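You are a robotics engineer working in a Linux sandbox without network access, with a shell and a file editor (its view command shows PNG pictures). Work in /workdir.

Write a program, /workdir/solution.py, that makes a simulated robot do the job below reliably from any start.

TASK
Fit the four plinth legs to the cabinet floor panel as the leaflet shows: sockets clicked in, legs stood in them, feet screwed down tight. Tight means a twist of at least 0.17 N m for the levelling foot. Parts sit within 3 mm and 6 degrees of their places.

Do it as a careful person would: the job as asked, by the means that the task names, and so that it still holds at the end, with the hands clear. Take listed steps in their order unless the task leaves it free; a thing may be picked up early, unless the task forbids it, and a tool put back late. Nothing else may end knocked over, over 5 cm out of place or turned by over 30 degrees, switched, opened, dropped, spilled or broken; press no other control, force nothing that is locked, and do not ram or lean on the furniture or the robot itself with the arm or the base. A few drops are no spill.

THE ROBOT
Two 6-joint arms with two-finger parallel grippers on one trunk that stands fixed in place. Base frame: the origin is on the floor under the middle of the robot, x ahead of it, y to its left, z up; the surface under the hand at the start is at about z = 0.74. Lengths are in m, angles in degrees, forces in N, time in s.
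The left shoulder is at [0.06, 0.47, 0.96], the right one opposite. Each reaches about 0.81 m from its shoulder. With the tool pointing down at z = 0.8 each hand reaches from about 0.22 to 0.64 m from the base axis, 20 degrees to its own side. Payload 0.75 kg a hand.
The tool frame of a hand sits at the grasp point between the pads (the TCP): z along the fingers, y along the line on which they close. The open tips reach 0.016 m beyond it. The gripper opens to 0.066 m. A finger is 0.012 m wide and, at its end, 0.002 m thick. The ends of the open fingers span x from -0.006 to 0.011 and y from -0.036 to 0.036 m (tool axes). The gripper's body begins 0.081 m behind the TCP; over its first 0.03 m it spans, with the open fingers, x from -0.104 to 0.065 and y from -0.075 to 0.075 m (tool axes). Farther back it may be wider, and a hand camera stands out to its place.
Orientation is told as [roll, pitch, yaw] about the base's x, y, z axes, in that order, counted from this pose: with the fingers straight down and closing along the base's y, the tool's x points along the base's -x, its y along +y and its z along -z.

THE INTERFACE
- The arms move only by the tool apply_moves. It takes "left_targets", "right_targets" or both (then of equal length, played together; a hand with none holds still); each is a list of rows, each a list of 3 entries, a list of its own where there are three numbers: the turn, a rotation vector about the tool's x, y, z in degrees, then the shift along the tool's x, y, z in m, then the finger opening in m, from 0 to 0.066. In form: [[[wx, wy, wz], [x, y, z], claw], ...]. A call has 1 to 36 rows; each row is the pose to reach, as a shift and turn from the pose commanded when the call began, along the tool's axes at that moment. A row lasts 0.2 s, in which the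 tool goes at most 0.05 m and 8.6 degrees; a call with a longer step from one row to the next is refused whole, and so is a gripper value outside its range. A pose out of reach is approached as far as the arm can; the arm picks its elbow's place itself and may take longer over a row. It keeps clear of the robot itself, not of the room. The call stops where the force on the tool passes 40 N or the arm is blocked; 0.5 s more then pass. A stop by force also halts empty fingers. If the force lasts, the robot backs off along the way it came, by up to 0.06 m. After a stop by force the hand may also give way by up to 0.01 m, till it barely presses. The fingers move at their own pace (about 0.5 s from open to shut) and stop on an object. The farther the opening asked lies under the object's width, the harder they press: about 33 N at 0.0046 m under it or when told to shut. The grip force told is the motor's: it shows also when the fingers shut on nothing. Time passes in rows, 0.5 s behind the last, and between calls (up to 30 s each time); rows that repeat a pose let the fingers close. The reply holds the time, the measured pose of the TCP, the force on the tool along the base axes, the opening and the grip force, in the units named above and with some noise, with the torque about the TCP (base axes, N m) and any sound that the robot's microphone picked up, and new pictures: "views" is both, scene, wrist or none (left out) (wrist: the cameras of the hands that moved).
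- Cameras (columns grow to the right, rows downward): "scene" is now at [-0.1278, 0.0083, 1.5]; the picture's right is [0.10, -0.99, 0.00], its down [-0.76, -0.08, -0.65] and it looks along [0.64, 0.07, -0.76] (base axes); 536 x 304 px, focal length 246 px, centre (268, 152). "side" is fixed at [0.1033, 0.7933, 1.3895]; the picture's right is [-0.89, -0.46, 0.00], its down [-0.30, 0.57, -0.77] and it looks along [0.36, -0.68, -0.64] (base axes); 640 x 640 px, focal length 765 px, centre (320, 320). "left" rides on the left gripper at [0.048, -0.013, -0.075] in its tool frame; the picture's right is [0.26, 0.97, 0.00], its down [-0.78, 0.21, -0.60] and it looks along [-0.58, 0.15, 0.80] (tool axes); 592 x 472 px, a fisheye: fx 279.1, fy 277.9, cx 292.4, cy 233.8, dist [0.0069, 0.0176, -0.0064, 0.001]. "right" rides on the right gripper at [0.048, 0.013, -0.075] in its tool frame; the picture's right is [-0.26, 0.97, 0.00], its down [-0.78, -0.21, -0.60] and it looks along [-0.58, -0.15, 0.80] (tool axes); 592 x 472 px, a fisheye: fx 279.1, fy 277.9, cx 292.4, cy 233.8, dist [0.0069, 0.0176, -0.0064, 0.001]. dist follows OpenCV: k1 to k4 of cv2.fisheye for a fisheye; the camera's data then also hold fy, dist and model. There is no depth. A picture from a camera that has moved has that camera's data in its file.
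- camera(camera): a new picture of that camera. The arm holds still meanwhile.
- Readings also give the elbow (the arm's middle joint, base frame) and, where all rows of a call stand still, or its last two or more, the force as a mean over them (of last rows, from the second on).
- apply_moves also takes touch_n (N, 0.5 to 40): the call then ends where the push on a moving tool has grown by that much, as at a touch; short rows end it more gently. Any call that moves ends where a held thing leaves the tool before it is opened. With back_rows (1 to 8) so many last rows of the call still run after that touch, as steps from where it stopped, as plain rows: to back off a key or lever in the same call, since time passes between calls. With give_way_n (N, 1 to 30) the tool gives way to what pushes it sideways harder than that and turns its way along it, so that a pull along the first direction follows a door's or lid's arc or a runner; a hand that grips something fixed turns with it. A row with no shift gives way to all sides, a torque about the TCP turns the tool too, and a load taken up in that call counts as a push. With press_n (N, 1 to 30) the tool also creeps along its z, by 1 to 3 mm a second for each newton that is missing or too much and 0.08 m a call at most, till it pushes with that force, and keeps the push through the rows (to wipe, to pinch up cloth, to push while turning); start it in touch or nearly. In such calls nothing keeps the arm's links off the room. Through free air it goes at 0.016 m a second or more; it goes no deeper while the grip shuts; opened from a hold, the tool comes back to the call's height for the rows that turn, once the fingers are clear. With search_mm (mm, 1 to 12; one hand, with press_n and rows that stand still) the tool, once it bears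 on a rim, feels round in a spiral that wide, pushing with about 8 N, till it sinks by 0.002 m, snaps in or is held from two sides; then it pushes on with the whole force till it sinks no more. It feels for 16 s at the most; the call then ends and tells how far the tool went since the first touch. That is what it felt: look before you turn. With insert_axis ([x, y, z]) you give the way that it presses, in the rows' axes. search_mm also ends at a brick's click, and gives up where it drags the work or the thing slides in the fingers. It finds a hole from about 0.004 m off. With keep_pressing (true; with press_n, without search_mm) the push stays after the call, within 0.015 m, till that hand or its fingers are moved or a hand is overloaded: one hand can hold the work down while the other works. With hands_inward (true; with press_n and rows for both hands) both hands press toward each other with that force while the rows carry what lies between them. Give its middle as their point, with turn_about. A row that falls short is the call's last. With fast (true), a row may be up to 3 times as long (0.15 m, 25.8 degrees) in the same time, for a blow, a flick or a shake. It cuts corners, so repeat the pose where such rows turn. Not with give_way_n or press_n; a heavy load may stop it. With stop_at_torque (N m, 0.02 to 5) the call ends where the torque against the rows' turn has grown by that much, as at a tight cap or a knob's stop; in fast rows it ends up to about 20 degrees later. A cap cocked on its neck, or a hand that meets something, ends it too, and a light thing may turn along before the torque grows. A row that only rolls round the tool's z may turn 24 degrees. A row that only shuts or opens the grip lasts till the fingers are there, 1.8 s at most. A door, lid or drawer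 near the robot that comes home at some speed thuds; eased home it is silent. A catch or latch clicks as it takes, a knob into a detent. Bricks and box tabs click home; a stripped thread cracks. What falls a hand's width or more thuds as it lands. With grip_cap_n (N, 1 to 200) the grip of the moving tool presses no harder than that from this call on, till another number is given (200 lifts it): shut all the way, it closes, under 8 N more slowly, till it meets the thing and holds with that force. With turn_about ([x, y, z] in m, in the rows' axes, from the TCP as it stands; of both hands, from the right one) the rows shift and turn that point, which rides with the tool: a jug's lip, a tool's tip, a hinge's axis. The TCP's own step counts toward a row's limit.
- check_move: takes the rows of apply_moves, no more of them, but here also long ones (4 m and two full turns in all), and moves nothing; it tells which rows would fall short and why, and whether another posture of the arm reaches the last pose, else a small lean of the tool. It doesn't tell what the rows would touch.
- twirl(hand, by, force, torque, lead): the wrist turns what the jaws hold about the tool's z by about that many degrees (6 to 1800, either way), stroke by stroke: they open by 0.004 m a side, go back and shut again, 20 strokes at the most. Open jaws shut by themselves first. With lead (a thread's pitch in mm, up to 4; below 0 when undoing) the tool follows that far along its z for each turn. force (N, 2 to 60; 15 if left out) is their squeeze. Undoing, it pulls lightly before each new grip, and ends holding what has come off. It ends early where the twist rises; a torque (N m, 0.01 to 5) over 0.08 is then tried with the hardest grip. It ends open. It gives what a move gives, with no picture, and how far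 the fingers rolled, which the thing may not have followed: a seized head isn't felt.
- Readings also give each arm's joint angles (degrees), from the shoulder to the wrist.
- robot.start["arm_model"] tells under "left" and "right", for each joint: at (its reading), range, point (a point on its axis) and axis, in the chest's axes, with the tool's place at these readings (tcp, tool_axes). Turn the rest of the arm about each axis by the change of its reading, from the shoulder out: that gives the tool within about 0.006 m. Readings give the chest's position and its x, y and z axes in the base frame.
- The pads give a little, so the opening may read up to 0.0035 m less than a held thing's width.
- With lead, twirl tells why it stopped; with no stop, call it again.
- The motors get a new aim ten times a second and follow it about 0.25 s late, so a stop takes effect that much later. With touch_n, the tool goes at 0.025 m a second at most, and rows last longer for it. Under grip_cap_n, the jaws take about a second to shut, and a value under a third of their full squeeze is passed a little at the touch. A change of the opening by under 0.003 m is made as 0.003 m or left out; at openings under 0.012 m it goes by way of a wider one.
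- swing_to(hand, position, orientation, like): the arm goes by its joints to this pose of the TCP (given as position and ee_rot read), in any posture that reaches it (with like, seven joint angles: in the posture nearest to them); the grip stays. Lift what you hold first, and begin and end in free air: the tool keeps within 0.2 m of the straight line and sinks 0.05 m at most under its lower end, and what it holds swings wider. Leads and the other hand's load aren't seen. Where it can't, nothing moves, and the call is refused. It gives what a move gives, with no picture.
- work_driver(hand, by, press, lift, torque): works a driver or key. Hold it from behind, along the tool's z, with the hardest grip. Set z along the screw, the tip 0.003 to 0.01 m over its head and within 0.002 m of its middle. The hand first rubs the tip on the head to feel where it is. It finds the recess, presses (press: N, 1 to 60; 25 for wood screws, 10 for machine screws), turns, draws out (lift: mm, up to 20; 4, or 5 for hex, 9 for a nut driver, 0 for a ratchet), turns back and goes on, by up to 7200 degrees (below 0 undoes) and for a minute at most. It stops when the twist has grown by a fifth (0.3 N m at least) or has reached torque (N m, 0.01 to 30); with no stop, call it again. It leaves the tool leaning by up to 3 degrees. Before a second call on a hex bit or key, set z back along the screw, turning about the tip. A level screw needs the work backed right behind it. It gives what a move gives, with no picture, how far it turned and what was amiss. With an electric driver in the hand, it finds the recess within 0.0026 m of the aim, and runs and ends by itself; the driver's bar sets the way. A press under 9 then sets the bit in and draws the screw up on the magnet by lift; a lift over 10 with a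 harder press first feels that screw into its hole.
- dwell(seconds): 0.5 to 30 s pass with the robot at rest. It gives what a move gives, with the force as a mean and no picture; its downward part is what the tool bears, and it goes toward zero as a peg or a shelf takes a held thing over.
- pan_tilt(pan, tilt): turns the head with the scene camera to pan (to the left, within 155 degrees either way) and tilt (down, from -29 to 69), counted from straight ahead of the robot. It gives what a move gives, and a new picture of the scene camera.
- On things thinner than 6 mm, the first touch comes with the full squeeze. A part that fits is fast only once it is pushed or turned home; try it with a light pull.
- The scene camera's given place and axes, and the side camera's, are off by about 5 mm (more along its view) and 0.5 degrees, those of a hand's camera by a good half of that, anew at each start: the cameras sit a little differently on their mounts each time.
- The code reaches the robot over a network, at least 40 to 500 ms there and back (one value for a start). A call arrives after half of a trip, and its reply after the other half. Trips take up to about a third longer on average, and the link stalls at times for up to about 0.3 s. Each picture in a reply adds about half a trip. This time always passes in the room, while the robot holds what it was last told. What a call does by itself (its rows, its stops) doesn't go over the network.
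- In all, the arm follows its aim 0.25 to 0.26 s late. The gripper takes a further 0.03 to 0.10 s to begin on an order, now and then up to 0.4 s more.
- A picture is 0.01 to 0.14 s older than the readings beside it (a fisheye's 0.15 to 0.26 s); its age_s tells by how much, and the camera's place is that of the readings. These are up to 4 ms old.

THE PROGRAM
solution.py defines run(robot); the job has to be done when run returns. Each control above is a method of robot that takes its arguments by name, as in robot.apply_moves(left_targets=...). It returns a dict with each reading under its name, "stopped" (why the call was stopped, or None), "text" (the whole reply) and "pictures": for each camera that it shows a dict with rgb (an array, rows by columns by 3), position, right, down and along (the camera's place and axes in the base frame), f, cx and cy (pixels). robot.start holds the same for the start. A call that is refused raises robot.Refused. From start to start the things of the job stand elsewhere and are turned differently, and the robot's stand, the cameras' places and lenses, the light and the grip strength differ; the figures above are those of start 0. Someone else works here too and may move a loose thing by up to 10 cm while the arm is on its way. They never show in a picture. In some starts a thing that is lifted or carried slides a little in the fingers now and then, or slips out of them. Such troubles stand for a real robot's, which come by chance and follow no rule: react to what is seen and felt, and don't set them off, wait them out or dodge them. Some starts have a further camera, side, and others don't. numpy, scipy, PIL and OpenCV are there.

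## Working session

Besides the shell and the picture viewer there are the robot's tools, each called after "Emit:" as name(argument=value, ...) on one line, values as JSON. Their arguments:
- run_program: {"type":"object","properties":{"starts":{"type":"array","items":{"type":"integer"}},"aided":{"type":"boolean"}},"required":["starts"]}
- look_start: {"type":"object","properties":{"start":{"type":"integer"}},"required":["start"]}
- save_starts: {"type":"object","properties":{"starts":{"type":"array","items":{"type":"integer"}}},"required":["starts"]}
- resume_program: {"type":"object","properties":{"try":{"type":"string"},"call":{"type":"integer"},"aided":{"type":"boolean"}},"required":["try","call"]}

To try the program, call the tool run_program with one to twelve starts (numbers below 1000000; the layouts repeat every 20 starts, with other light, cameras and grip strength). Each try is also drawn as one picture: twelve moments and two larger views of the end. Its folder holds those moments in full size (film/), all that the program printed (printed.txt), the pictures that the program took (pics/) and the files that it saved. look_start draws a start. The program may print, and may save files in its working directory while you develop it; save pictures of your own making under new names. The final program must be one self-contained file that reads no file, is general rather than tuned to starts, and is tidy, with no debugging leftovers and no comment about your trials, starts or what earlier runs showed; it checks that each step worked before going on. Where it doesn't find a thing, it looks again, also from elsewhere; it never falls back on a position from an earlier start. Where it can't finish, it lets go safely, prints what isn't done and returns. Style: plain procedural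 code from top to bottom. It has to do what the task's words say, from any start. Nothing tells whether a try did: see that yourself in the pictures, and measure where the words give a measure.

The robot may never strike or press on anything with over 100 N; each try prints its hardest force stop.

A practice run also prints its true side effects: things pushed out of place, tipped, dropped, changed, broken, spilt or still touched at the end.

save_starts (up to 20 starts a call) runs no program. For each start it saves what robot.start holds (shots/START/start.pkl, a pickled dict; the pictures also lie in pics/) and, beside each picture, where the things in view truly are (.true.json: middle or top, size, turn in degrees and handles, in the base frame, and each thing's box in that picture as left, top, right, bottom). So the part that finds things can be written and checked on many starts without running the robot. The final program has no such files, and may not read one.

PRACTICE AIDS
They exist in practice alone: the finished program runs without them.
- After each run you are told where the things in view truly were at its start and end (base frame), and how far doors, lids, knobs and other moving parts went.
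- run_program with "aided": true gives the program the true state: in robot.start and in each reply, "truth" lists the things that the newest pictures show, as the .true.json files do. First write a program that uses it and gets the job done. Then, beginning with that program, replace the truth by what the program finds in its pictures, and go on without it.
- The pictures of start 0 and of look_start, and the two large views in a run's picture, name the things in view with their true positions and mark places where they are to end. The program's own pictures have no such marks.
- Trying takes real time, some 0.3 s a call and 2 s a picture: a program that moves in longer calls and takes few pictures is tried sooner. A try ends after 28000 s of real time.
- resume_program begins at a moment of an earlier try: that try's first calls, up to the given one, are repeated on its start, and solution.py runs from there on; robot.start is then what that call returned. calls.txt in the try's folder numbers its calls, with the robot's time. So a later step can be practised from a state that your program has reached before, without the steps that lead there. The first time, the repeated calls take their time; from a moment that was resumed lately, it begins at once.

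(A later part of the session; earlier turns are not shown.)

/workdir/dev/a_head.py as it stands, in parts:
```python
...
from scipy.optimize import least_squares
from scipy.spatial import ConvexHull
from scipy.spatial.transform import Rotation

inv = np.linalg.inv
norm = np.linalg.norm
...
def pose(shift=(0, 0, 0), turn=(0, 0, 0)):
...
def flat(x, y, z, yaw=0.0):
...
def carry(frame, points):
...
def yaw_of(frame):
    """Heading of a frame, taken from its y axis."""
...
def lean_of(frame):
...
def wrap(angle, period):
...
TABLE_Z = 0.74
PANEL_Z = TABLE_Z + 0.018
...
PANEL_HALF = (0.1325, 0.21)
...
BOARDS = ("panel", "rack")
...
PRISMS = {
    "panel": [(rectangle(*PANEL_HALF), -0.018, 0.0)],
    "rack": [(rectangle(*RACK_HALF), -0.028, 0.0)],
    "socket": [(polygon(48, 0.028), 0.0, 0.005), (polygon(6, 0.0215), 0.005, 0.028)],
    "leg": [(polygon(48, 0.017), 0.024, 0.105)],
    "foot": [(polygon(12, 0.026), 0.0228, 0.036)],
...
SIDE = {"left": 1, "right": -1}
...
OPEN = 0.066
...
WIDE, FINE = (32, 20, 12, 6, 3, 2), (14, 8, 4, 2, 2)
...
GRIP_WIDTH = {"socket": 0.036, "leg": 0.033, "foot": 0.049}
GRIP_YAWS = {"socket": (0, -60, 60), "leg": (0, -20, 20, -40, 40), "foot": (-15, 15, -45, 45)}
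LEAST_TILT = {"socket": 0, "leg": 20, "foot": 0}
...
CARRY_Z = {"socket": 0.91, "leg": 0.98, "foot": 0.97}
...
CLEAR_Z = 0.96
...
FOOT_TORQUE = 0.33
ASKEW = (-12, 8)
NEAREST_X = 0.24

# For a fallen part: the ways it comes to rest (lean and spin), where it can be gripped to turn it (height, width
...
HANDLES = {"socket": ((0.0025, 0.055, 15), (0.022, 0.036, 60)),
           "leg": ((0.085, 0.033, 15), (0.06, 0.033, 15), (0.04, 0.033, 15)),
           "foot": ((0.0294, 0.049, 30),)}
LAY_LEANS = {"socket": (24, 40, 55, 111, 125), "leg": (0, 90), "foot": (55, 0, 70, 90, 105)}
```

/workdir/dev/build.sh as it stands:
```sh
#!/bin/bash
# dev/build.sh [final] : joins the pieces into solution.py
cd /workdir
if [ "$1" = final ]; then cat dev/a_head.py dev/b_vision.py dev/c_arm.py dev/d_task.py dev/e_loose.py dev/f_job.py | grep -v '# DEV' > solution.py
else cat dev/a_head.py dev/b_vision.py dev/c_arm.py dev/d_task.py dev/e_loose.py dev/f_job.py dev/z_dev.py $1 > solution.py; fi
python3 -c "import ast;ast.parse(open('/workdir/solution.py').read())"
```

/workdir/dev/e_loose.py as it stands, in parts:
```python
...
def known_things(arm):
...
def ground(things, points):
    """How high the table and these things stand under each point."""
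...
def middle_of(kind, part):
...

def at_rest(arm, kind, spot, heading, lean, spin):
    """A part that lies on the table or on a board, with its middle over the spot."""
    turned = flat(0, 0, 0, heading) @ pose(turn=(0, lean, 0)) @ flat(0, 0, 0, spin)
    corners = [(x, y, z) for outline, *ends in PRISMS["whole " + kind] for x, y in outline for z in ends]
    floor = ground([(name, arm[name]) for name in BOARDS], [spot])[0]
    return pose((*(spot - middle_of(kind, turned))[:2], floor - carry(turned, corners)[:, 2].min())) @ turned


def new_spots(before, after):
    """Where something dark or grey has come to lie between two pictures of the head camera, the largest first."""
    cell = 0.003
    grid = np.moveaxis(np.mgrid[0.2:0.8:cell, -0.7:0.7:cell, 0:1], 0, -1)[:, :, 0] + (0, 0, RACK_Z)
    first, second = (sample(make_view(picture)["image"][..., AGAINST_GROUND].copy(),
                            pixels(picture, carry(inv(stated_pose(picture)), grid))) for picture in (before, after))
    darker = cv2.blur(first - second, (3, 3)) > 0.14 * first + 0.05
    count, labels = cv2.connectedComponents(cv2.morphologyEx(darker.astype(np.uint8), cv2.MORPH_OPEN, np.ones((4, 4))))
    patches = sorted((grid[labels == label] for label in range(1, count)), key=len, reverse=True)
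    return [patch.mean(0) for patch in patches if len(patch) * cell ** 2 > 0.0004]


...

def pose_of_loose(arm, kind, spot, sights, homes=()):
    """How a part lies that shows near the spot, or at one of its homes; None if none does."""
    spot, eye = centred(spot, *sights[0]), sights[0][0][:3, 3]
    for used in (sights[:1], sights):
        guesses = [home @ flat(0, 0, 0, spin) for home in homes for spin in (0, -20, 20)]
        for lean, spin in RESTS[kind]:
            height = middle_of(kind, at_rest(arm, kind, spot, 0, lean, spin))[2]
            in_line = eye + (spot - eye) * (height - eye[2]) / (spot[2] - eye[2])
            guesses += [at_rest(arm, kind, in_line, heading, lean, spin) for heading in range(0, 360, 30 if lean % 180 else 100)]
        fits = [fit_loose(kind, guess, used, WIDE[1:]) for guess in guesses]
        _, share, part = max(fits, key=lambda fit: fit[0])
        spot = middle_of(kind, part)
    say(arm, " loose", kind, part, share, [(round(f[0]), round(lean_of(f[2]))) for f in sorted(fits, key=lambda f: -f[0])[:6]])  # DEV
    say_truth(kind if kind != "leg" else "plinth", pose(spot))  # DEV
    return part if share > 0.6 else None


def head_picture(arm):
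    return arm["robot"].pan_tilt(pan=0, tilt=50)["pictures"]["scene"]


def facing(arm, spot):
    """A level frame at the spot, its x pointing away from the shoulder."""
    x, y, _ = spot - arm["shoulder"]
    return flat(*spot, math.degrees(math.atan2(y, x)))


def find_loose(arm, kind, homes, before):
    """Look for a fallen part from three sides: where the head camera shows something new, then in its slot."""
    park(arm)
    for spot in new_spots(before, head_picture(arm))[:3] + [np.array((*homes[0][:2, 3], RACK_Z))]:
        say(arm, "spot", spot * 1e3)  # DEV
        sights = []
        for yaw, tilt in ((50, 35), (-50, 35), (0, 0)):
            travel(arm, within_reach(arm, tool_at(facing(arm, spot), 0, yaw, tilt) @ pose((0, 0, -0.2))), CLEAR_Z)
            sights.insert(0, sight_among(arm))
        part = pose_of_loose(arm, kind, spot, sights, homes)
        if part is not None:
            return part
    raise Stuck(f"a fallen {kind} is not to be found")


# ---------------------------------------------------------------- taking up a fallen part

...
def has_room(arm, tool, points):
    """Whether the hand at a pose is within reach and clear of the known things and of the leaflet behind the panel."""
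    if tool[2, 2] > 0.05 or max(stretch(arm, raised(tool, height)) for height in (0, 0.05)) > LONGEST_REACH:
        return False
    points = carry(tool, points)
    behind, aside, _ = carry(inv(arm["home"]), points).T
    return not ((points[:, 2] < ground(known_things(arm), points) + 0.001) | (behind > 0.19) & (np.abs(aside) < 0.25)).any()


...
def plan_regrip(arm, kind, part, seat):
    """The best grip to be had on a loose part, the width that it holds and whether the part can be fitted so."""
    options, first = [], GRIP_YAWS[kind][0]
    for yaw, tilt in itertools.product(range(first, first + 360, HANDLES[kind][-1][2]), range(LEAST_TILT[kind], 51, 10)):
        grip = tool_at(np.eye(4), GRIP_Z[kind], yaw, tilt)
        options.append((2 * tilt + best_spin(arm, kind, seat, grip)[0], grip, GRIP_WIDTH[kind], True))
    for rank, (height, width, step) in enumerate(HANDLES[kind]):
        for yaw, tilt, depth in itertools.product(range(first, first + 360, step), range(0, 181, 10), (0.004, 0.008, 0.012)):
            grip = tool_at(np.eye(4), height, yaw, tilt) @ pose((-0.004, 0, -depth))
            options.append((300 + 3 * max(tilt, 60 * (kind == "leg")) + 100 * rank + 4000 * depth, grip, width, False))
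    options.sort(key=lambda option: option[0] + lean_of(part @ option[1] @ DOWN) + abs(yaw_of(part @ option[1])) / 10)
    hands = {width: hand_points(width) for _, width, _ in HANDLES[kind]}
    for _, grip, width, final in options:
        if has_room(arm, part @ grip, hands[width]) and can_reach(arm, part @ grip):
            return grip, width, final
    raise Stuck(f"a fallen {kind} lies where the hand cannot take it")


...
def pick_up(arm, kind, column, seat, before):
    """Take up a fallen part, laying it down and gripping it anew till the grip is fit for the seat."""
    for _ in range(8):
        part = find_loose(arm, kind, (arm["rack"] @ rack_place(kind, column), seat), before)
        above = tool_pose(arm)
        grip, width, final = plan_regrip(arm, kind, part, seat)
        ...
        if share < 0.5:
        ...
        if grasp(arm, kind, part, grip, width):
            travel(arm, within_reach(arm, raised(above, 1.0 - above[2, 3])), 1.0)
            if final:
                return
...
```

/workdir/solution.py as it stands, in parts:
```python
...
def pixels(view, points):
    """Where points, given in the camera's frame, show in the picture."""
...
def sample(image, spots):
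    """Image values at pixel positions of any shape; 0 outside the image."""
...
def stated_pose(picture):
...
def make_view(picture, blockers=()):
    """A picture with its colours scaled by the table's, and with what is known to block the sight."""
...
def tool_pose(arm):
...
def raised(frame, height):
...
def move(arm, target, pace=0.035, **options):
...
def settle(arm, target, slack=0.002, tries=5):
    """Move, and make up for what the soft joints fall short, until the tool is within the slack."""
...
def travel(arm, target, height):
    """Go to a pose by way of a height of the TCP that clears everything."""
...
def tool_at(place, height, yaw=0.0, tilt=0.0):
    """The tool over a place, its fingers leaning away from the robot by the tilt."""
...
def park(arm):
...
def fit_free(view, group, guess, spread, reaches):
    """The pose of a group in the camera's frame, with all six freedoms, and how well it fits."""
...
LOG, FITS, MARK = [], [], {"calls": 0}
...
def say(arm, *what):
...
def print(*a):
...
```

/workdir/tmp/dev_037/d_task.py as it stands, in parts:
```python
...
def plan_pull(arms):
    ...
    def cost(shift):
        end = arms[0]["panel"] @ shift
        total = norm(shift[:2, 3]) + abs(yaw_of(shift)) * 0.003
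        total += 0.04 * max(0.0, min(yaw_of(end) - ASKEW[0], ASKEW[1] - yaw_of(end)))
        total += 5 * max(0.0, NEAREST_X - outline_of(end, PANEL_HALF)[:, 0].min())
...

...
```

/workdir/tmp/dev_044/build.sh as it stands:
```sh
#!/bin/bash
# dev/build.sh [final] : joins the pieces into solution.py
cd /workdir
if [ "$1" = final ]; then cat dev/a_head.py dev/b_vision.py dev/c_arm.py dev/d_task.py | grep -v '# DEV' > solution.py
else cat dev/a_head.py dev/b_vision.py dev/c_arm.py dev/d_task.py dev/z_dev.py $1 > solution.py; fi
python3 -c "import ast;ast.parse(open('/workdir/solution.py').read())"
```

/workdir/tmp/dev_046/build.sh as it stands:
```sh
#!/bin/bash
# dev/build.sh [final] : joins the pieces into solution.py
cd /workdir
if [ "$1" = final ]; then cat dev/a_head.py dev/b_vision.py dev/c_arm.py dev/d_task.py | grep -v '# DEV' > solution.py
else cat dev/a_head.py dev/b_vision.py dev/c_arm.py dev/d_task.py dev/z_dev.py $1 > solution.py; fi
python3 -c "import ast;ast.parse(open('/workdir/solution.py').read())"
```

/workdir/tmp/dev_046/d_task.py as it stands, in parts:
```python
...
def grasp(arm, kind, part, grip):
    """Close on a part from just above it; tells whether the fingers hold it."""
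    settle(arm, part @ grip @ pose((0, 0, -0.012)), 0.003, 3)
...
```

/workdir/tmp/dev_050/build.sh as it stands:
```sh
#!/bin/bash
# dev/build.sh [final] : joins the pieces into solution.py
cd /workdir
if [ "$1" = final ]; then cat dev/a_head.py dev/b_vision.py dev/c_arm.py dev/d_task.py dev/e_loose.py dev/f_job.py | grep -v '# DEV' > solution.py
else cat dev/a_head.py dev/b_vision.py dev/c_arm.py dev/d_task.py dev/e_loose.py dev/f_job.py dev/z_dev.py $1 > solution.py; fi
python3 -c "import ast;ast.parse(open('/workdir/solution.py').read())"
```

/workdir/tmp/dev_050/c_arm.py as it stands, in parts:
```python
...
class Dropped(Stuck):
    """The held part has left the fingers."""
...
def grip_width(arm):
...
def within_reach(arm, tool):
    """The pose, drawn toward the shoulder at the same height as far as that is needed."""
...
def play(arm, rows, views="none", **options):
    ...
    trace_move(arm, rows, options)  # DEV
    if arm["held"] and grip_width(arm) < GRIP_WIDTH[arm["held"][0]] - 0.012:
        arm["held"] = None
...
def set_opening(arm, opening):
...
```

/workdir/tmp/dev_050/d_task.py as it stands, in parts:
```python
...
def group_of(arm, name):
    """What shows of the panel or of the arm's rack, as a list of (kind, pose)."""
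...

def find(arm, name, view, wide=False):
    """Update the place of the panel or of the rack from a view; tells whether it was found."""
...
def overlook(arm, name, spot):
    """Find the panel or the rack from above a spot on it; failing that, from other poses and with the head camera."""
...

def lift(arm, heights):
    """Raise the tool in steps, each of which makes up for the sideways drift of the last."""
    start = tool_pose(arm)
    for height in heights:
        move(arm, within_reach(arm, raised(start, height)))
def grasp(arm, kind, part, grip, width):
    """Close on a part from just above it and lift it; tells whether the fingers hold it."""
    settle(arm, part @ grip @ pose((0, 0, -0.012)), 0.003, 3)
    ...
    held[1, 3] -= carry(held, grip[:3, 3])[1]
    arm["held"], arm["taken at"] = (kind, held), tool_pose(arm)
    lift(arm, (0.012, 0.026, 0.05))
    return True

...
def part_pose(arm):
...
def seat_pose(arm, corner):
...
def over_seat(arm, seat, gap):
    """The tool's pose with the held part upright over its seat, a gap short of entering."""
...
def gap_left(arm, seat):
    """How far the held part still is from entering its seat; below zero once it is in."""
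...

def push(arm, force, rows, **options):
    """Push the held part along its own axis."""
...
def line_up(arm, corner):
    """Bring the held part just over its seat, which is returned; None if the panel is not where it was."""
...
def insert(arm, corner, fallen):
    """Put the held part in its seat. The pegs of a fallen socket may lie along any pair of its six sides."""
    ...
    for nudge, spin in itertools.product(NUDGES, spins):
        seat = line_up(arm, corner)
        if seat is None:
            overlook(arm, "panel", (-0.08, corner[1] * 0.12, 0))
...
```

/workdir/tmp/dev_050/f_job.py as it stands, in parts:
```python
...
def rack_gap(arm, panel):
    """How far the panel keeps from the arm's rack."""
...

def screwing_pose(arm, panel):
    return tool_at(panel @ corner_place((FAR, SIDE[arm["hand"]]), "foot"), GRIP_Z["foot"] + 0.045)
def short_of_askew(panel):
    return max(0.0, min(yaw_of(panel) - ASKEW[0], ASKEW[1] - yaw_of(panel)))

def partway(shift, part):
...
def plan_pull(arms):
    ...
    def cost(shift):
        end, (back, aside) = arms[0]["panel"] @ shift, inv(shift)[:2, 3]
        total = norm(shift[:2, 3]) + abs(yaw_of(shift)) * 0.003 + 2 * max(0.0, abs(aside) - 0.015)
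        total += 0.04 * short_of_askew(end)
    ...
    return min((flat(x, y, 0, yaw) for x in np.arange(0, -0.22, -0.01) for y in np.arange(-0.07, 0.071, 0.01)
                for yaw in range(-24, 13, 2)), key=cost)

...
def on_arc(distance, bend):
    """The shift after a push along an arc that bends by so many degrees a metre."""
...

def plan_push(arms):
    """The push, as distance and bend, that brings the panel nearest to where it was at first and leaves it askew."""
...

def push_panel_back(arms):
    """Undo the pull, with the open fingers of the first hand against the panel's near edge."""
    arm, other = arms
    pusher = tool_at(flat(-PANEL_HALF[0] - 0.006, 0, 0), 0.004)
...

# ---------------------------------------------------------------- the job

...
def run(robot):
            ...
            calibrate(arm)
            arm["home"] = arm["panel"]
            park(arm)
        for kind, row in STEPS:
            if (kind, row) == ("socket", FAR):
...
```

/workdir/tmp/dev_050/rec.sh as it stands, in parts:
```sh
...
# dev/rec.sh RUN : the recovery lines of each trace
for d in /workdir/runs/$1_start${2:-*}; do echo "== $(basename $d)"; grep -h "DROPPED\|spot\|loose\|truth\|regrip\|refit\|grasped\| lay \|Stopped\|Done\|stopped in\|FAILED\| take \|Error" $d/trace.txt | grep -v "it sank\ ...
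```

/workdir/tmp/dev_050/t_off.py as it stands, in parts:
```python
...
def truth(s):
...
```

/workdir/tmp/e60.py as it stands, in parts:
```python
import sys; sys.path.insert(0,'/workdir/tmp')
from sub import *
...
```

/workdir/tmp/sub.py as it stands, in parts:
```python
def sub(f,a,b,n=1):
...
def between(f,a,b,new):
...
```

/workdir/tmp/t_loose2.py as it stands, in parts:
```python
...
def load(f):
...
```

```bash
cd /workdir && cat > tmp/e61.py <<'E'
import sys; sys.path.insert(0,'/workdir/tmp')
from sub import *
sub('dev/a_head.py', 'ASKEW = (-12, 8)\nNEAREST_X = 0.24\n', '''
# The panel is worked on while it lies askew by this much, and with its corners no nearer than NEAREST_X.
# Friction holds it as if at this radius from its middle.
ASKEW = 12
NEAREST_X = 0.24
FRICTION_RADIUS = 0.134
''')
sub('dev/a_head.py', 'from scipy.spatial import ConvexHull\n', 'from scipy.spatial import ConvexHull, KDTree\n')
sub('dev/e_loose.py', '''def head_picture(arm):
    return arm["robot"].pan_tilt(pan=0, tilt=50)["pictures"]["scene"]


''', '')
sub('dev/d_task.py', '''def find(arm, name, view, wide=False):''', '''def head_picture(arm):
    return arm["robot"].pan_tilt(pan=0, tilt=50)["pictures"]["scene"]


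def taken_behind(arm):
    """The points of the table behind the panel that the leaflet or anything else takes up or hides."""
    picture = head_picture(arm)
    view, guess = make_view(picture), inv(stated_pose(picture)) @ arm["panel"]
    seen = fit_free(view, group_of(arm, "panel"), guess, [0.008] * 3 + [0.5] * 3, FINE[1:])[0]
    grid = np.moveaxis(np.mgrid[0.165:0.32:0.005, -0.3:0.3:0.01, 0:1], 0, -1)[:, :, 0] + (0, 0, TABLE_Z - PANEL_Z)
    taken = cv2.blur(sample(view["colours"]["wood"], pixels(view, carry(seen, grid))), (3, 3)) < 0
    taken[-1] = True
    return carry(arm["panel"], grid[taken])


def find(arm, name, view, wide=False):''')
sub('dev/e_loose.py', '''    behind, aside, _ = carry(inv(arm["home"]), points).T
    return not ((points[:, 2] < ground(known_things(arm), points) + 0.001) | (behind > 0.19) & (np.abs(aside) < 0.25)).any()
''', '''    if (points[:, 2] < ground(known_things(arm), points) + 0.001).any():
        return False
    return KDTree(arm["behind"][:, :2]).query(points[:, :2])[0].min() > 0.01
''')
sub('dev/e_loose.py', 'return part if share > 0.6 else None', 'return part if share > 0.52 else None')
sub('dev/e_loose.py', 'sights, homes=()):', 'sights, homes):')
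sub('dev/f_job.py', '''def screwing_pose(''', '''def crowding(arms, shift):
    """How much too near the panel comes to the racks and the leaflet on its way through a shift."""
    gaps = []
    for arm, part in itertools.product(arms, (0.5, 1)):
        panel = arm["panel"] @ partway(shift, part)
        gaps += [rack_gap(arm, panel), (np.abs(carry(inv(panel), arm["behind"])[:, :2]) - PANEL_HALF).max(1).min()]
    return max(0.0, 0.008 - min(gaps))


def screwing_pose(''')
sub('dev/f_job.py', 'max(0.0, min(yaw_of(panel) - ASKEW[0], ASKEW[1] - yaw_of(panel)))', 'max(0.0, ASKEW - abs(yaw_of(panel)))')
sub('dev/f_job.py', '''        end, (back, aside) = arms[0]["panel"] @ shift, inv(shift)[:2, 3]
''', '''        end = arms[0]["panel"] @ shift
        back, aside = (inv(end) @ arms[0]["home"])[:2, 3]
''')
sub('dev/f_job.py', 'for yaw in range(-24, 13, 2)', 'for yaw in range(-28, 13, 2)')
between('dev/f_job.py', 'def plan_push(', '# ---------------------------------------------------------------- the job', '''def plan_turn(arms):
    """The push near a corner, as distance and bend, that sets the panel askew."""
    def cost(option):
        shift = on_arc(*option)
        return option[0] + 0.001 * short_of_askew(arms[0]["panel"] @ shift) ** 2 + crowding(arms, shift)

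    return min(itertools.product(np.arange(0, 0.04, 0.002), (-500, 500)), key=cost)


def plan_return(arms):
    """The push, as distance and bend, that brings the panel nearest to where it was at first and leaves it askew."""
    def cost(option):
        shift = on_arc(*option)
        end = arms[0]["panel"] @ shift
        miss = norm((end - arms[0]["home"])[:2, 3])
        total = miss + 5 * max(0.0, miss - 0.028) + 2 * crowding(arms, shift)
        return total + 0.005 * short_of_askew(end) + 0.0002 * abs(option[1])

    return min(itertools.product(np.arange(0, 0.22, 0.005), (0, -20, 20, -40, 40)), key=cost)


def push_panel(arms, plan):
    """Push the panel as planned, with open fingers against its near edge, until little is left to do."""
    for _ in range(3):
        distance, bend = plan(arms)
        aside = -math.radians(bend) * FRICTION_RADIUS ** 2
        stroke = distance * (1 + (aside / FRICTION_RADIUS) ** 2)
        say(None, "push", distance * 1e3, bend, arms[0]["panel"], "off home", inv(arms[0]["home"]) @ arms[0]["panel"], crowding(arms, on_arc(distance, bend)) * 1e3)  # DEV
        if stroke < 0.015:
            return
        arm, other = arms if aside > -0.05 else arms[::-1]
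        known, spot = arm["panel"], (-0.1, 0.05 * SIDE[arm["hand"]] + aside / 2, 0)
        overlook(arm, "panel", spot)
        before, pusher = arm["panel"], tool_at(flat(-PANEL_HALF[0] - 0.006, aside, 0), 0.004)
        start = before @ flat(-0.014, 0, 0) @ pusher
        travel(arm, raised(start, 0.04), CLEAR_Z)
        settle(arm, start, 0.002)
        if tool_pose(arm)[2, 3] < start[2, 3] + 0.005 and norm((before - known)[:2, 3]) < 0.025:
            for part in (*np.linspace(0, 1, 2 + int(stroke / 0.015))[1:], 1.0):
                arm["panel"] = before @ on_arc(part * distance, bend)
                if move(arm, arm["panel"] @ pusher, 0.006)["stopped"]:
                    break
        move(arm, pose((-0.02, 0, 0.01)) @ tool_pose(arm))
        overlook(arm, "panel", spot)
        other["panel"] = other["panel"] @ inv(known) @ arm["panel"]
        park(arm)


''')
sub('dev/f_job.py', '''            arm["home"] = arm["panel"]
            park(arm)
''', '''            park(arm)
            arm["home"], arm["behind"] = arm["panel"], taken_behind(arm)
        push_panel(arms, plan_turn)
''')
sub('dev/f_job.py', '''        push_panel_back(arms)
        park(arms[0])
''', '''        push_panel(arms, plan_return)
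''')
E
python3 tmp/e61.py && dev/build.sh && cat > tmp/t_behind.py <<'E'
import sys,glob,pickle,os,types,cv2,numpy as np
sys.path.insert(0,'/workdir/dev')
from mont import mont
m=types.ModuleType('s'); exec(compile(open('/workdir/solution.py').read(),'s','exec'),m.__dict__); m.MARK['replay']=True
ims=[];names=[]
for d in sorted(glob.glob('runs/044_start*')+glob.glob('runs/051_start*')+glob.glob('runs/037_start*')):
    L=pickle.load(open(d+'/log.pkl','rb'))
    if not L[0][2].get('truth'): continue
    numbers = sorted({int(f.split('_')[0]) for f in os.listdir(d+'/pics') if f.endswith('.png')})
    index = dict(zip([i for i, l in enumerate(L) if l[2].get('pictures')], numbers))
    i=[i for i,l in enumerate(L) if l[0]=='pan_tilt'][0]
    pic=dict(L[i][2]['pictures']['scene'],rgb=cv2.imread(f'{d}/pics/{index[i]:03d}_scene.png')[...,::-1])
    T=L[0][2]['truth']+L[i][2]['truth']
    def P(t): return m.flat(*t['centre'][:2],m.PANEL_Z,m.wrap(t['yaw']+90,180))
    panel=P([t for t in T if 'panel' in t['name']][0])
    lf=[t for n,k,r in L for t in (r.get('truth') or []) if 'leaflet' in t['name']]
    racks=sorted({(t['centre'][1]>0):P(t) for t in T if 'rack' in t['name']}.items())[::-1]
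    m.head_picture=lambda arm: pic
    arm={'panel':panel,'fitted':[],'hand':'left'}
    pts=m.taken_behind(arm)
    rel=m.carry(m.inv(P(lf[0])),pts) if lf else None
    out=f'{d[5:]:16s} yaw {m.yaw_of(panel):5.1f}'
    if lf:
        inside=np.abs(rel[:,1])<0.19; near=m.carry(m.inv(panel),pts)[:,0]<0.31
        out+=f' front err {1e3*(rel[inside&near,0].min()+0.0965):5.1f}'
    if len(racks)==2:
        arms=[dict(arm,rack=r,behind=pts,home=panel) for _,r in racks]
        dist,bend=m.plan_turn(arms)
        out+=f' turn {dist*1e3:.0f} {bend} -> {m.yaw_of(panel@m.on_arc(dist,bend)):.0f} crowd {1e3*m.crowding(arms,m.on_arc(dist,bend)):.0f}'
    print(out)
E
python3 tmp/t_behind.py
```

```text
037_start40      yaw   9.0 front err  -1.4 turn 4 500 -> 11 crowd 0
037_start42      yaw  -2.0 front err   1.1 turn 18 -500 -> -11 crowd 0
037_start44      yaw  -5.0 front err  -1.0 turn 12 -500 -> -11 crowd 0
037_start47      yaw  -2.0 front err  -0.9 turn 18 -500 -> -11 crowd 0
037_start49      yaw   1.0 front err  -2.0 turn 20 500 -> 11 crowd 0
037_start50      yaw  -2.0 front err   2.4 turn 18 -500 -> -11 crowd 0
037_start51      yaw  -5.0 front err   0.2 turn 12 -500 -> -11 crowd 0
037_start52      yaw   5.0 front err  -0.8 turn 12 500 -> 11 crowd 0
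037_start53      yaw  -3.0 front err   5.6 turn 16 -500 -> -11 crowd 0
037_start55      yaw   8.0 front err   6.3 turn 6 500 -> 11 crowd 0
037_start57      yaw  -3.0 front err  -2.1 turn 12 -500 -> -9 crowd 8
037_start59      yaw  -2.0 front err   0.3 turn 18 -500 -> -11 crowd 0
044_start1004    yaw  -5.0 front err  -0.2 turn 12 -500 -> -11 crowd 0
044_start1007    yaw  -2.0 front err  -1.6 turn 18 -500 -> -11 crowd 0
044_start1027    yaw  -2.0 front err  -0.7 turn 18 -500 -> -11 crowd 0
044_start1039    yaw  -2.0 front err   2.6 turn 18 -500 -> -11 crowd 0
044_start1057    yaw  -3.0 front err  -2.1 turn 12 -500 -> -9 crowd 8
044_start1062    yaw  -2.0 front err  -3.2 turn 18 -500 -> -11 crowd 0
044_start1067    yaw  -2.0 front err  -2.2 turn 18 -500 -> -11 crowd 0
044_start1069    yaw   1.0 front err  -1.6 turn 20 500 -> 11 crowd 0
044_start1071    yaw  -5.0 front err  -1.2 turn 12 -500 -> -11 crowd 0
044_start1090    yaw  -2.0 front err   0.6 turn 18 -500 -> -11 crowd 0
044_start60      yaw   9.0 front err  -4.1 turn 4 500 -> 11 crowd 0
044_start63      yaw  -4.0 front err   2.1 turn 14 -500 -> -11 crowd 0
051_start0       yaw   9.0 front err  -0.1 turn 4 500 -> 11 crowd 0
051_start3       yaw  -4.0 front err   1.5 turn 14 -500 -> -11 crowd 0
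051_start5       yaw  -6.0 front err  -1.2 turn 10 -500 -> -11 crowd 0
051_start9       yaw   1.0 front err   2.1 turn 20 500 -> 11 crowd 0
```

```bash
cd /workdir && sed -i 's/^SEED, CHANCE, KINDS = .*/SEED, CHANCE, KINDS = 2, 1.0, ("foot",)/' dev/x_rec.py && dev/build.sh dev/x_rec.py
```

```text
(no output)
```

Emit:
run_program(starts=[3,17,9,12], aided=true)

```text
start 3: the program ran to its end; ended at 1155 s after 688 calls; force stops 0; side effects: none; picture: runs/052_start3/film.png
truly, at the start (base frame, m): cabinet floor panel middle [0.463, 0.045, 0.749], turned -94.0 degrees; plinth leg middle [0.553, 0.471, 0.796], turned -78.0 degrees; plinth leg middle [0.59, -0.283, 0.796], turned -83.0 degrees; plinth leg middle [0.569, 0.391, 0.796], turned -78.0 degrees; plinth leg middle [0.6, -0.364, 0.796], turned -83.0 degrees; leg socket middle [0.386, 0.436, 0.776], turned -78.0 degrees; levelling foot middle [0.469, 0.453, 0.764], turned -78.0 degrees; leg socket middle [0.421, -0.303, 0.776], turned -83.0 degrees; levelling foot middle [0.506, -0.293, 0.764], turned -83.0 degrees; leg socket middle [0.403, 0.355, 0.776], turned -78.0 degrees; levelling foot middle [0.486, 0.373, 0.764], turned -78.0 degrees; leg socket middle [0.431, -0.384, 0.776], turned -83.0 degrees; levelling foot middle [0.515, -0.374, 0.764], turned -83.0 degrees; parts rack middle [0.478, 0.413, 0.754], turned -78.0 degrees; parts rack middle [0.51, -0.333, 0.754], turned -83.0 degrees
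truly, at the end (base frame, m): cabinet floor panel middle [0.419, 0.053, 0.749], turned -104.0 degrees; plinth leg middle [0.377, 0.223, 0.816], turned -105.0 degrees; plinth leg middle [0.461, -0.117, 0.816], turned -103.0 degrees; plinth leg middle [0.536, 0.184, 0.816], turned -103.0 degrees; plinth leg middle [0.302, -0.078, 0.816], turned -102.0 degrees; leg socket middle [0.536, 0.184, 0.767], turned -104.0 degrees; levelling foot middle [0.464, 0.456, 0.764], turned -79.0 degrees; leg socket middle [0.302, -0.078, 0.767], turned -103.0 degrees; levelling foot middle [0.461, -0.303, 0.786], turned -60.0 degrees; leg socket middle [0.377, 0.223, 0.767], turned -104.0 degrees; levelling foot middle [0.536, 0.184, 0.865], turned 44.0 degrees; leg socket middle [0.461, -0.117, 0.767], turned -104.0 degrees; levelling foot middle [0.513, -0.375, 0.764], turned -83.0 degrees; parts rack middle [0.472, 0.416, 0.754], turned -79.0 degrees; parts rack middle [0.508, -0.334, 0.754], turned -83.0 degrees
Stopped: a fallen foot lies where the hand cannot take it. Not done: far right foot, near left foot, near right foot.

start 17: the program ran to its end; ended at 1029 s after 675 calls; force stops 0; side effects: none; picture: runs/052_start17/film.png
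truly, at the start (base frame, m): cabinet floor panel middle [0.532, 0.059, 0.749], turned -93.0 degrees; plinth leg middle [0.589, 0.442, 0.796], turned -86.0 degrees; plinth leg middle [0.589, -0.239, 0.796], turned -83.0 degrees; plinth leg middle [0.594, 0.36, 0.796], turned -86.0 degrees; plinth leg middle [0.598, -0.321, 0.796], turned -83.0 degrees; leg socket middle [0.42, 0.431, 0.776], turned -86.0 degrees; levelling foot middle [0.504, 0.436, 0.764], turned -86.0 degrees; leg socket middle [0.42, -0.259, 0.776], turned -83.0 degrees; levelling foot middle [0.504, -0.249, 0.764], turned -83.0 degrees; leg socket middle [0.425, 0.349, 0.776], turned -86.0 degrees; levelling foot middle [0.51, 0.354, 0.764], turned -86.0 degrees; leg socket middle [0.429, -0.34, 0.776], turned -83.0 degrees; levelling foot middle [0.514, -0.33, 0.764], turned -83.0 degrees; parts rack middle [0.507, 0.395, 0.754], turned -86.0 degrees
truly, at the end (base frame, m): cabinet floor panel middle [0.419, 0.059, 0.749], turned -101.0 degrees; plinth leg middle [0.37, 0.227, 0.816], turned -101.0 degrees; plinth leg middle [0.469, -0.109, 0.816], turned -102.0 degrees; plinth leg middle [0.611, 0.182, 0.769], turned -103.0 degrees; plinth leg middle [0.308, -0.077, 0.816], turned -101.0 degrees; leg socket middle [0.53, 0.194, 0.767], turned -101.0 degrees; levelling foot middle [0.499, 0.437, 0.764], turned -87.0 degrees; leg socket middle [0.308, -0.077, 0.767], turned -102.0 degrees; levelling foot middle [0.503, -0.249, 0.764], turned -83.0 degrees; leg socket middle [0.37, 0.227, 0.767], turned -101.0 degrees; levelling foot middle [0.667, 0.167, 0.766], turned -104.0 degrees; leg socket middle [0.469, -0.109, 0.767], turned -102.0 degrees; levelling foot middle [0.512, -0.331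, 0.764], turned -83.0 degrees; parts rack middle [0.501, 0.396, 0.754], turned -87.0 degrees; parts rack middle [0.507, -0.29, 0.754], turned -83.0 degrees
Stopped: the foot does not go in. Not done: far left foot, far right foot, near left foot, near right foot.

start 9: the program ran to its end; ended at 870 s after 504 calls; force stops 0; side effects: none; picture: runs/052_start9/film.png
truly, at the start (base frame, m): cabinet floor panel middle [0.472, 0.041, 0.749], turned -89.0 degrees; plinth leg middle [0.609, 0.445, 0.796], turned -85.0 degrees; plinth leg middle [0.5, -0.29, 0.796], turned -94.0 degrees; plinth leg middle [0.617, 0.363, 0.796], turned -85.0 degrees; plinth leg middle [0.494, -0.372, 0.796], turned -94.0 degrees; leg socket middle [0.44, 0.43, 0.776], turned -85.0 degrees; levelling foot middle [0.525, 0.437, 0.764], turned -85.0 degrees; leg socket middle [0.33, -0.278, 0.776], turned -94.0 degrees; levelling foot middle [0.415, -0.284, 0.764], turned -94.0 degrees; leg socket middle [0.447, 0.348, 0.776], turned -85.0 degrees; levelling foot middle [0.532, 0.356, 0.764], turned -85.0 degrees; leg socket middle [0.325, -0.36, 0.776], turned -94.0 degrees; levelling foot middle [0.409, -0.366, 0.764], turned -94.0 degrees; parts rack middle [0.528, 0.397, 0.754], turned -85.0 degrees; parts rack middle [0.412, -0.325, 0.754], turned -94.0 degrees
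truly, at the end (base frame, m): cabinet floor panel middle [0.418, 0.061, 0.749], turned -103.0 degrees; plinth leg middle [0.374, 0.231, 0.816], turned -103.0 degrees; plinth leg middle [0.462, -0.108, 0.816], turned -104.0 degrees; plinth leg middle [0.533, 0.193, 0.816], turned -102.0 degrees; plinth leg middle [0.302, -0.07, 0.816], turned -104.0 degrees; leg socket middle [0.533, 0.193, 0.767], turned -103.0 degrees; levelling foot middle [0.52, 0.439, 0.764], turned -86.0 degrees; leg socket middle [0.302, -0.07, 0.767], turned -103.0 degrees; levelling foot middle [0.413, -0.284, 0.764], turned -94.0 degrees; leg socket middle [0.374, 0.231, 0.767], turned -103.0 degrees; levelling foot middle [0.607, 0.347, 0.786], turned -58.0 degrees; leg socket middle [0.462, -0.108, 0.767], turned -104.0 degrees; levelling foot middle [0.407, -0.366, 0.764], turned -94.0 degrees; parts rack middle [0.41, -0.325, 0.754], turned -94.0 degrees; parts rack middle [0.523, 0.398, 0.754], turned -86.0 degrees
Stopped: a fallen foot lies where the hand cannot take it. Not done: far left foot, far right foot, near left foot, near right foot.

start 12: the program ran to its end; ended at 670 s after 481 calls; force stops 0; side effects: none; picture: runs/052_start12/film.png
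truly, at the start (base frame, m): cabinet floor panel middle [0.471, 0.016, 0.749], turned -85.0 degrees; plinth leg middle [0.577, 0.413, 0.796], turned -80.0 degrees; plinth leg middle [0.551, -0.274, 0.796], turned -65.0 degrees; plinth leg middle [0.591, 0.333, 0.796], turned -80.0 degrees; plinth leg middle [0.586, -0.348, 0.796], turned -65.0 degrees; leg socket middle [0.409, 0.383, 0.776], turned -80.0 degrees; levelling foot middle [0.493, 0.398, 0.764], turned -80.0 degrees; leg socket middle [0.397, -0.345, 0.776], turned -65.0 degrees; levelling foot middle [0.474, -0.309, 0.764], turned -65.0 degrees; leg socket middle [0.424, 0.302, 0.776], turned -80.0 degrees; levelling foot middle [0.508, 0.318, 0.764], turned -80.0 degrees; leg socket middle [0.431, -0.419, 0.776], turned -65.0 degrees; levelling foot middle [0.508, -0.384, 0.764], turned -65.0 degrees; parts rack middle [0.5, 0.358, 0.754], turned -80.0 degrees; parts rack middle [0.491, -0.346, 0.754], turned -65.0 degrees
truly, at the end (base frame, m): cabinet floor panel middle [0.396, -0.024, 0.749], turned -76.0 degrees; plinth leg middle [0.28, 0.107, 0.816], turned -76.0 degrees; plinth leg middle [0.513, -0.155, 0.816], turned -75.0 degrees; plinth leg middle [0.439, 0.146, 0.816], turned -75.0 degrees; plinth leg middle [0.354, -0.194, 0.816], turned -77.0 degrees; leg socket middle [0.439, 0.146, 0.767], turned -76.0 degrees; levelling foot middle [0.489, 0.4, 0.764], turned -81.0 degrees; leg socket middle [0.353, -0.194, 0.767], turned -76.0 degrees; levelling foot middle [0.472, -0.31, 0.764], turned -65.0 degrees; leg socket middle [0.28, 0.107, 0.767], turned -76.0 degrees; levelling foot middle [0.702, 0.201, 0.759], turned -121.0 degrees; leg socket middle [0.513, -0.155, 0.767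], turned -76.0 degrees; levelling foot middle [0.506, -0.384, 0.764], turned -65.0 degrees; parts rack middle [0.496, 0.36, 0.754], turned -81.0 degrees; parts rack middle [0.489, -0.347, 0.754], turned -65.0 degrees
Stopped: a fallen foot lies where the hand cannot take it. Not done: far left foot, far right foot, near left foot, near right foot.
```

```bash
cd /workdir && for d in runs/052_*; do echo "== $d"; grep -h "push \|pull \|stretch" $d/trace.txt | cut -c1-170; sed -n '/DROPPED/,$p' $d/trace.txt | grep "DROPPED\|loose\|truth\|regrip\|refit\|grasped\| lay \|Stopped\|Done\|stopped in\|FAILED\|held foot\|gap\|heard" | grep -v "it sank\|truth.*0.764\]" | sed 's/Not done.*//' | cut -c1-180 | head -34; done
```

```text
== runs/052_start12
  44 - push 14.00 500 <464.1 8.7 yaw 4.3> off home <0.0 0.0 0.0 yaw -0.0> 0.00
  62 - push 2.00 500 <480.7 15.9 yaw 10.4> off home <17.2 5.9 0.0 yaw 6.1> 0.00
 165 - pull <-100.0 -30.0 0.0 yaw 2.0>
 181 L  stretch 530.57 gap 61.20
 186 R  stretch 576.95 gap 18.40
 456 L DROPPED foot <471.4 238.0 975.6 yaw -5.5 lean 178.9>
 477 L  loose foot <698.9 193.5 771.8 yaw 88.1 lean 177.6> 0.93 [(188, 178), (185, 178), (184, 178), (184, 178), (113, 1), (113, 1)]
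 477 -    truth levelling foot [0.702, 0.201, 0.759] -121.00 180 [0.74, 0.777]
Stopped: a fallen foot lies where the hand cannot take it. 
== runs/052_start17
  43 - push 10.00 -500 <526.3 54.3 yaw -4.0> off home <-0.0 0.0 0.0 yaw -0.0> 3.56
  62 - push 0.00 -500 <538.6 48.5 yaw -8.4> off home <12.7 -4.9 0.0 yaw -4.4> 3.63
 171 - pull <-120.0 -10.0 0.0 yaw -4.0>
 188 L  stretch 575.99 gap 24.47
 193 R  stretch 572.08 gap 31.07
 473 L DROPPED foot <534.0 186.0 981.1 yaw -12.1 lean 178.6>
 493 L  loose foot <533.9 184.7 856.0 yaw -27.1 lean 0.2> 0.87 [(129, 0), (129, 0), (93, 1), (-19, 91), (-20, 54), (-21, 55)]
 493 -    truth levelling foot [0.538, 0.189, 0.874] -87.00 0 [0.855, 0.892]
 494 L  regrip True in part <0.0 0.0 41.0 yaw 15.0 lean 180.0> tool <534.0 184.8 897.0 yaw -12.1 lean 179.8> [-0.2 0.1 -12.1]
 499 L   refit <534.4 185.2 855.4 yaw -27.2 lean 0.2> 0.93
 501 L   refit <533.7 185.2 855.9 yaw -27.6 lean 0.4> 0.96
 508 L  grasped [0.4 -0.3 -0.3] [0.0 -0.2 -0.0] 49.90
 518 L  held foot [-1.3 0.1 -0.7] [-0.2 -0.4 -0.1] 49 1.00 1 49.90 
 523 L  held foot [0.1 0.1 -0.2] [0.2 -0.3 0.0] 49 1.00 1 49.90 
 531 L   gap 10.43 <-3.7 -2.8 32.4 yaw -0.5 lean 1.3>
 532 L   gap 10.00 <-6.8 -2.6 32.0 yaw -0.1 lean 2.3>
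 540 L  held foot [1.4 0.3 -0.7] [0.7 -4.3 0.7] 48 0.98 1 49.90 
 545 L  held foot [0.3 0.1 0.4] [0.5 -2.1 0.3] 49 0.98 1 49.90 
 553 L   gap 8.07 <-0.1 -0.7 30.1 yaw 0.0 lean 0.5>
 554 L   gap 7.84 <-1.4 -1.3 29.8 yaw 1.9 lean 1.0>
 562 L  held foot [0.0 -0.1 0.1] [-0.3 -0.5 0.5] 50 1.00 1 49.90 
 567 L  held foot [0.6 0.3 -0.8] [0.4 -0.9 -0.5] 42 0.84 1 49.90 
 575 L   gap 10.04 <-3.7 -1.4 32.0 yaw -0.7 lean 0.3>
 576 L   gap 10.50 <4.2 5.2 32.5 yaw -0.9 lean 1.4>
 584 L  held foot [0.1 -0.1 0.3] [0.1 -1.4 1.1] 48 0.96 1 49.90 
 588 L  held foot [0.0 -0.1 0.1] [-0.3 -0.5 -0.2] 45 0.90 1 49.90 
 595 L   gap 7.24 <3.1 -0.5 29.2 yaw 0.3 lean 0.6>
 596 L   gap 6.91 <4.8 0.3 28.9 yaw 0.3 lean 1.2>
 604 L  held foot [-0.9 -0.1 0.6] [-0.5 1.9 1.3] 48 0.98 1 49.90 
 609 L  held foot [1.0 0.2 -0.8] [0.6 -2.0 -0.5] 45 0.90 1 49.90 
 617 L   gap 7.99 <0.9 -2.6 30.0 yaw -0.1 lean 0.8>
 618 L   gap 7.61 <0.5 -1.5 29.6 yaw -0.8 lean 1.9>
 627 L  held foot [-0.1 -0.1 0.2] [-0.2 -0.1 -0.0] 49 0.98 1 49.90 
 629 L  held foot [-0.0 -0.0 -0.0] [-0.1 0.1 0.0] 45 0.90 1 49.90 
 636 L   gap 7.65 <1.9 -1.6 29.6 yaw -0.3 lean 0.3>
 637 L   gap 7.19 <12.2 1.5 29.2 yaw -1.6 lean 0.8>
 645 L  held foot [-0.5 -0.5 -0.6] [-1.9 1.6 0.7] 48 1.00 1 49.90 
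 650 L  held foot [0.4 -0.0 -0.5] [-0.4 -0.5 -0.7] 46 0.96 1 49.90 
 658 L   gap 9.15 <-3.5 -2.8 31.1 yaw -0.3 lean 0.3>
== runs/052_start3
  44 - push 16.00 -500 <479.1 60.2 yaw -2.7> off home <0.0 0.0 0.0 yaw 0.0> 0.00
  62 - push 4.00 -500 <498.9 54.7 yaw -9.4> off home <20.1 -4.6 0.0 yaw -6.7> 0.00
 165 - pull <-70.0 0.0 0.0 yaw -2.0>
 179 L  stretch 579.74 gap 27.09
 184 R  stretch 563.06 gap 70.18
 481 L DROPPED foot <494.3 393.2 966.2 yaw 0.8 lean 179.1>
 500 L  loose foot <422.0 355.2 780.8 yaw 166.9 lean 56.7> 0.67 [(74, 57), (58, 57), (55, 89), (19, 55), (16, 55), (3, 91)]
 500 -    truth levelling foot [0.418, 0.363, 0.783] -75.00 92 [0.746, 0.819]
 512 L  regrip True in part <0.0 0.0 41.0 yaw -15.0 lean 160.0> tool <390.2 368.2 803.3 yaw 158.5 lean 143.3> [-50.0 10.8 151.5]
 517 L   refit <422.0 355.2 780.8 yaw 166.9 lean 56.7> 0.31
 520 L   refit <422.0 355.2 780.8 yaw 166.9 lean 56.7> 0.34
 537 L  loose foot <446.1 383.0 781.0 yaw -163.9 lean 87.5> 0.62 [(42, 87), (41, 56), (41, 56), (40, 57), (17, 55), (15, 55)]
 537 -    truth levelling foot [0.418, 0.363, 0.783] -75.00 92 [0.746, 0.819]
 538 L  regrip True in part <0.0 0.0 41.0 yaw -15.0 lean 140.0> tool <406.6 372.1 782.8 yaw -164.5 lean 132.5> [66.7 8.1 -151.3]
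 543 L   refit <447.1 380.3 779.4 yaw -166.2 lean 87.4> 0.91
 545 L   refit <446.5 379.7 779.7 yaw -166.5 lean 87.2> 0.84
 553 L  grasped [1.4 1.4 1.9] [-0.3 -0.3 0.6] 50.40
 564 L  held foot [-2.3 -0.5 -4.4] [1.5 11.0 1.7] 17 0.77 30 50.40 
 568 L  held foot [0.1 -0.1 -0.2] [1.8 0.2 1.5] 19 0.83 1 50.40 
 576 L   gap -10.05 <1.1 -1.1 12.0 yaw -0.5 lean 0.6>
 640 -    truth levelling foot [0.536, 0.184, 0.865] 44.00 0 [0.846, 0.883]
 659 R  grasped [0.6 -1.5 0.8] [-0.1 -0.2 -0.0] 50.00
 664 R DROPPED foot <511.6 -299.2 953.6 yaw -9.5 lean 179.9>
 684 R  loose foot <469.3 -307.4 801.1 yaw -1.1 lean 176.6> 0.96 [(130, 177), (130, 176), (130, 177), (119, 177), (41, 52), (38, 52)]
 684 -    truth levelling foot [0.461, -0.303, 0.786] -60.00 180 [0.768, 0.805]
Stopped: a fallen foot lies where the hand cannot take it. 
== runs/052_start9
  44 - push 20.00 500 <473.6 45.2 yaw 1.2> off home <0.0 0.0 0.0 yaw 0.0> 0.00
  63 - push 0.00 -500 <497.3 55.9 yaw 9.5> off home <23.9 10.2 -0.0 yaw 8.3> 0.00
 173 - pull <-70.0 20.0 0.0 yaw -22.0>
 191 L  stretch 569.63 gap 23.93
 196 R  stretch 562.47 gap 76.23
 481 L DROPPED foot <528.9 346.3 982.4 yaw -8.7 lean 178.6>
 500 L  loose foot <604.9 351.9 801.8 yaw 2.6 lean 176.0> 0.94 [(145, 176), (145, 176), (137, 176), (131, 176), (62, 50), (53, 50)]
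 500 -    truth levelling foot [0.607, 0.347, 0.786] -58.00 180 [0.768, 0.805]
Stopped: a fallen foot lies where the hand cannot take it. 
```

```bash
cd /workdir && cat > tmp/e62.py <<'E'
import sys; sys.path.insert(0,'/workdir/tmp')
from sub import *
sub('dev/a_head.py', '"foot": ((0.0294, 0.049, 30),)}', '"foot": ((0.0294, 0.049, 30), (0.007, 0.023, 15))}')
sub('dev/c_arm.py', 'grip_width(arm) < GRIP_WIDTH[arm["held"][0]] - 0.012:', 'grip_width(arm) < arm["held width"] - 0.012:')
sub('dev/d_task.py', '"""Close on a part from just above it and lift it; tells whether the fingers hold it."""', '"""Close on a part from just above it; tells whether the fingers hold it."""')
sub('dev/d_task.py', '''    arm["held"], arm["taken at"] = (kind, held), tool_pose(arm)
    lift(arm, (0.012, 0.026, 0.05))
''', '''    arm["held"], arm["held width"], arm["taken at"] = (kind, held), width, tool_pose(arm)
''')
sub('dev/d_task.py', '''def lift(arm, heights):
    """Raise the tool in steps, each of which makes up for the sideways drift of the last."""
    start = tool_pose(arm)
    for height in heights:''', '''def lift(arm, heights=(0.012, 0.026, 0.05)):
    """Raise the tool in steps, each of which makes up for the sideways drift of the last."""
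    start = tool_pose(arm)
    for height in heights:''')
sub('dev/d_task.py', '''        if part is not None:
            arm["stock"].remove((kind, column))
            if grasp(arm, kind, part, grip, GRIP_WIDTH[kind]):
                return
            arm["stock"].append((kind, column))
''', '''        if part is not None and grasp(arm, kind, part, grip, GRIP_WIDTH[kind]):
            arm["stock"].remove((kind, column))
            lift(arm)
            return
''')
sub('dev/d_task.py', '''def push(arm, force, rows, **options):''', '''def in_seat(arm, seat):
    """Whether the held part already stands in its seat, as one that fell into it does."""
    part = inv(seat) @ part_pose(arm)
    return gap_left(arm, seat) < -0.004 and norm(part[:2, 3]) < 0.008 and lean_of(part) < 10


def push(arm, force, rows, **options):''')
sub('dev/d_task.py', '''        seat = line_up(arm, corner)
        if seat is None:''', '''        seat = seat_pose(arm, corner)
        if not in_seat(arm, seat):
            seat = line_up(arm, corner)
        if seat is None:''')
sub('dev/e_loose.py', '''            travel(arm, within_reach(arm, raised(above, 1.0 - above[2, 3])), 1.0)
''', '''            if final and in_seat(arm, seat):
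                return
            lift(arm)
            travel(arm, within_reach(arm, raised(above, 1.0 - above[2, 3])), 1.0)
''')
sub('dev/e_loose.py', '''    options, first = [], GRIP_YAWS[kind][0]
    for yaw, tilt in itertools.product(range(first, first + 360, HANDLES[kind][-1][2]), range(LEAST_TILT[kind], 51, 10)):
''', '''    options, first, step = [], GRIP_YAWS[kind][0], max(step for *_, step in HANDLES[kind])
    for yaw, tilt in itertools.product(range(first, first + 360, step), range(LEAST_TILT[kind], 51, 10)):
''')
between('dev/e_loose.py', 'def at_rest(', 'def new_spots(', '''def clearance(arm, kind, part):
    """How far a part's lowest point lies above the table or the board under its middle."""
    corners = [(x, y, z) for outline, *ends in PRISMS["whole " + kind] for x, y in outline for z in ends]
    floor = ground([(name, arm[name]) for name in BOARDS], [middle_of(kind, part)])[0]
    return carry(part, corners)[:, 2].min() - floor


def at_rest(arm, kind, spot, heading, lean, spin):
    """A part that lies on the table or on a board, with its middle over the spot."""
    turned = flat(0, 0, 0, heading) @ pose(turn=(0, lean, 0)) @ flat(0, 0, 0, spin)
    part = pose(spot - middle_of(kind, turned)) @ turned
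    return raised(part, -clearance(arm, kind, part))


''')
sub('dev/e_loose.py', '''    return part if share > 0.52 else None
''', '''    sunk = -clearance(arm, kind, part)
    return raised(part, sunk * (0 < sunk < 0.006)) if share > 0.52 else None
''')
E
python3 tmp/e62.py && cat > dev/x_rec.py <<'E'


_insert, _fit, _dropped = insert, fit, set()


def insert(arm, corner, fallen):
    import random
    kind = arm["held"][0]
    rnd = random.Random(int(arm["robot"].start["left_position"][0] * 1e4) * 100 + len(arm["fitted"]) + SEED)
    if (kind, corner) not in _dropped and rnd.random() < CHANCE[kind]:
        _dropped.add((kind, corner))
        tool, u = tool_pose(arm), rnd.uniform(*SPAN)
        top = raised(tool, CARRY_Z[kind] - tool[2, 3])
        if u > 1.15:
            line_up(arm, corner)
        elif u > 1.0:
            travel(arm, within_reach(arm, over_seat(arm, seat_pose(arm, corner), 0.035) @ pose((0.0 if kind == "leg" else -0.04, 0, 0))), CARRY_Z[kind])
        else:
            move(arm, within_reach(arm, raised(tool, (CARRY_Z[kind] - tool[2, 3]) * min(1, u / 0.6))))
            if u > 0.6:
                goal = over_seat(arm, seat_pose(arm, corner), 0.035)
                move(arm, within_reach(arm, pose(np.r_[(goal - top)[:2, 3] * min(1, (u - 0.6) / 0.4), 0]) @ top))
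        say(arm, "practice drop", u)
        arm["held"] = None
        set_opening(arm, OPEN)
        raise Dropped("practice")
    _insert(arm, corner, fallen)


SEED, SPAN, CHANCE = 2, (0.45, 1.45), {"socket": 0.3, "leg": 0.0, "foot": 1.0}
E
dev/build.sh dev/x_rec.py && cat > dev/rec2.sh <<'E'
#!/bin/bash
for d in /workdir/runs/$1_start${2:-*}; do echo "== $(basename $d)"; sed -n '/practice\|DROPPED/,$p' $d/trace.txt | grep "practice\|DROPPED\|loose\|truth\|regrip\|refit\| lay \|Stopped\|Done\|stopped in\|FAILED\|gap [0-9]\|gap -[0-6]\.\|Error" | grep -v "it sank\|truth.*0.76[47]\]\|truth.*0.816\]\|truth.*0.865\]\|refit.* 0.[6789].$\|refit.* 1.00$\|stretch" | sed 's/Not done.*//; s/\[(.*//; s/in part/p/; s/levelling //' | cut -c1-${3:-150}; done
E
chmod +x dev/rec2.sh
```

```text
(no output)
```

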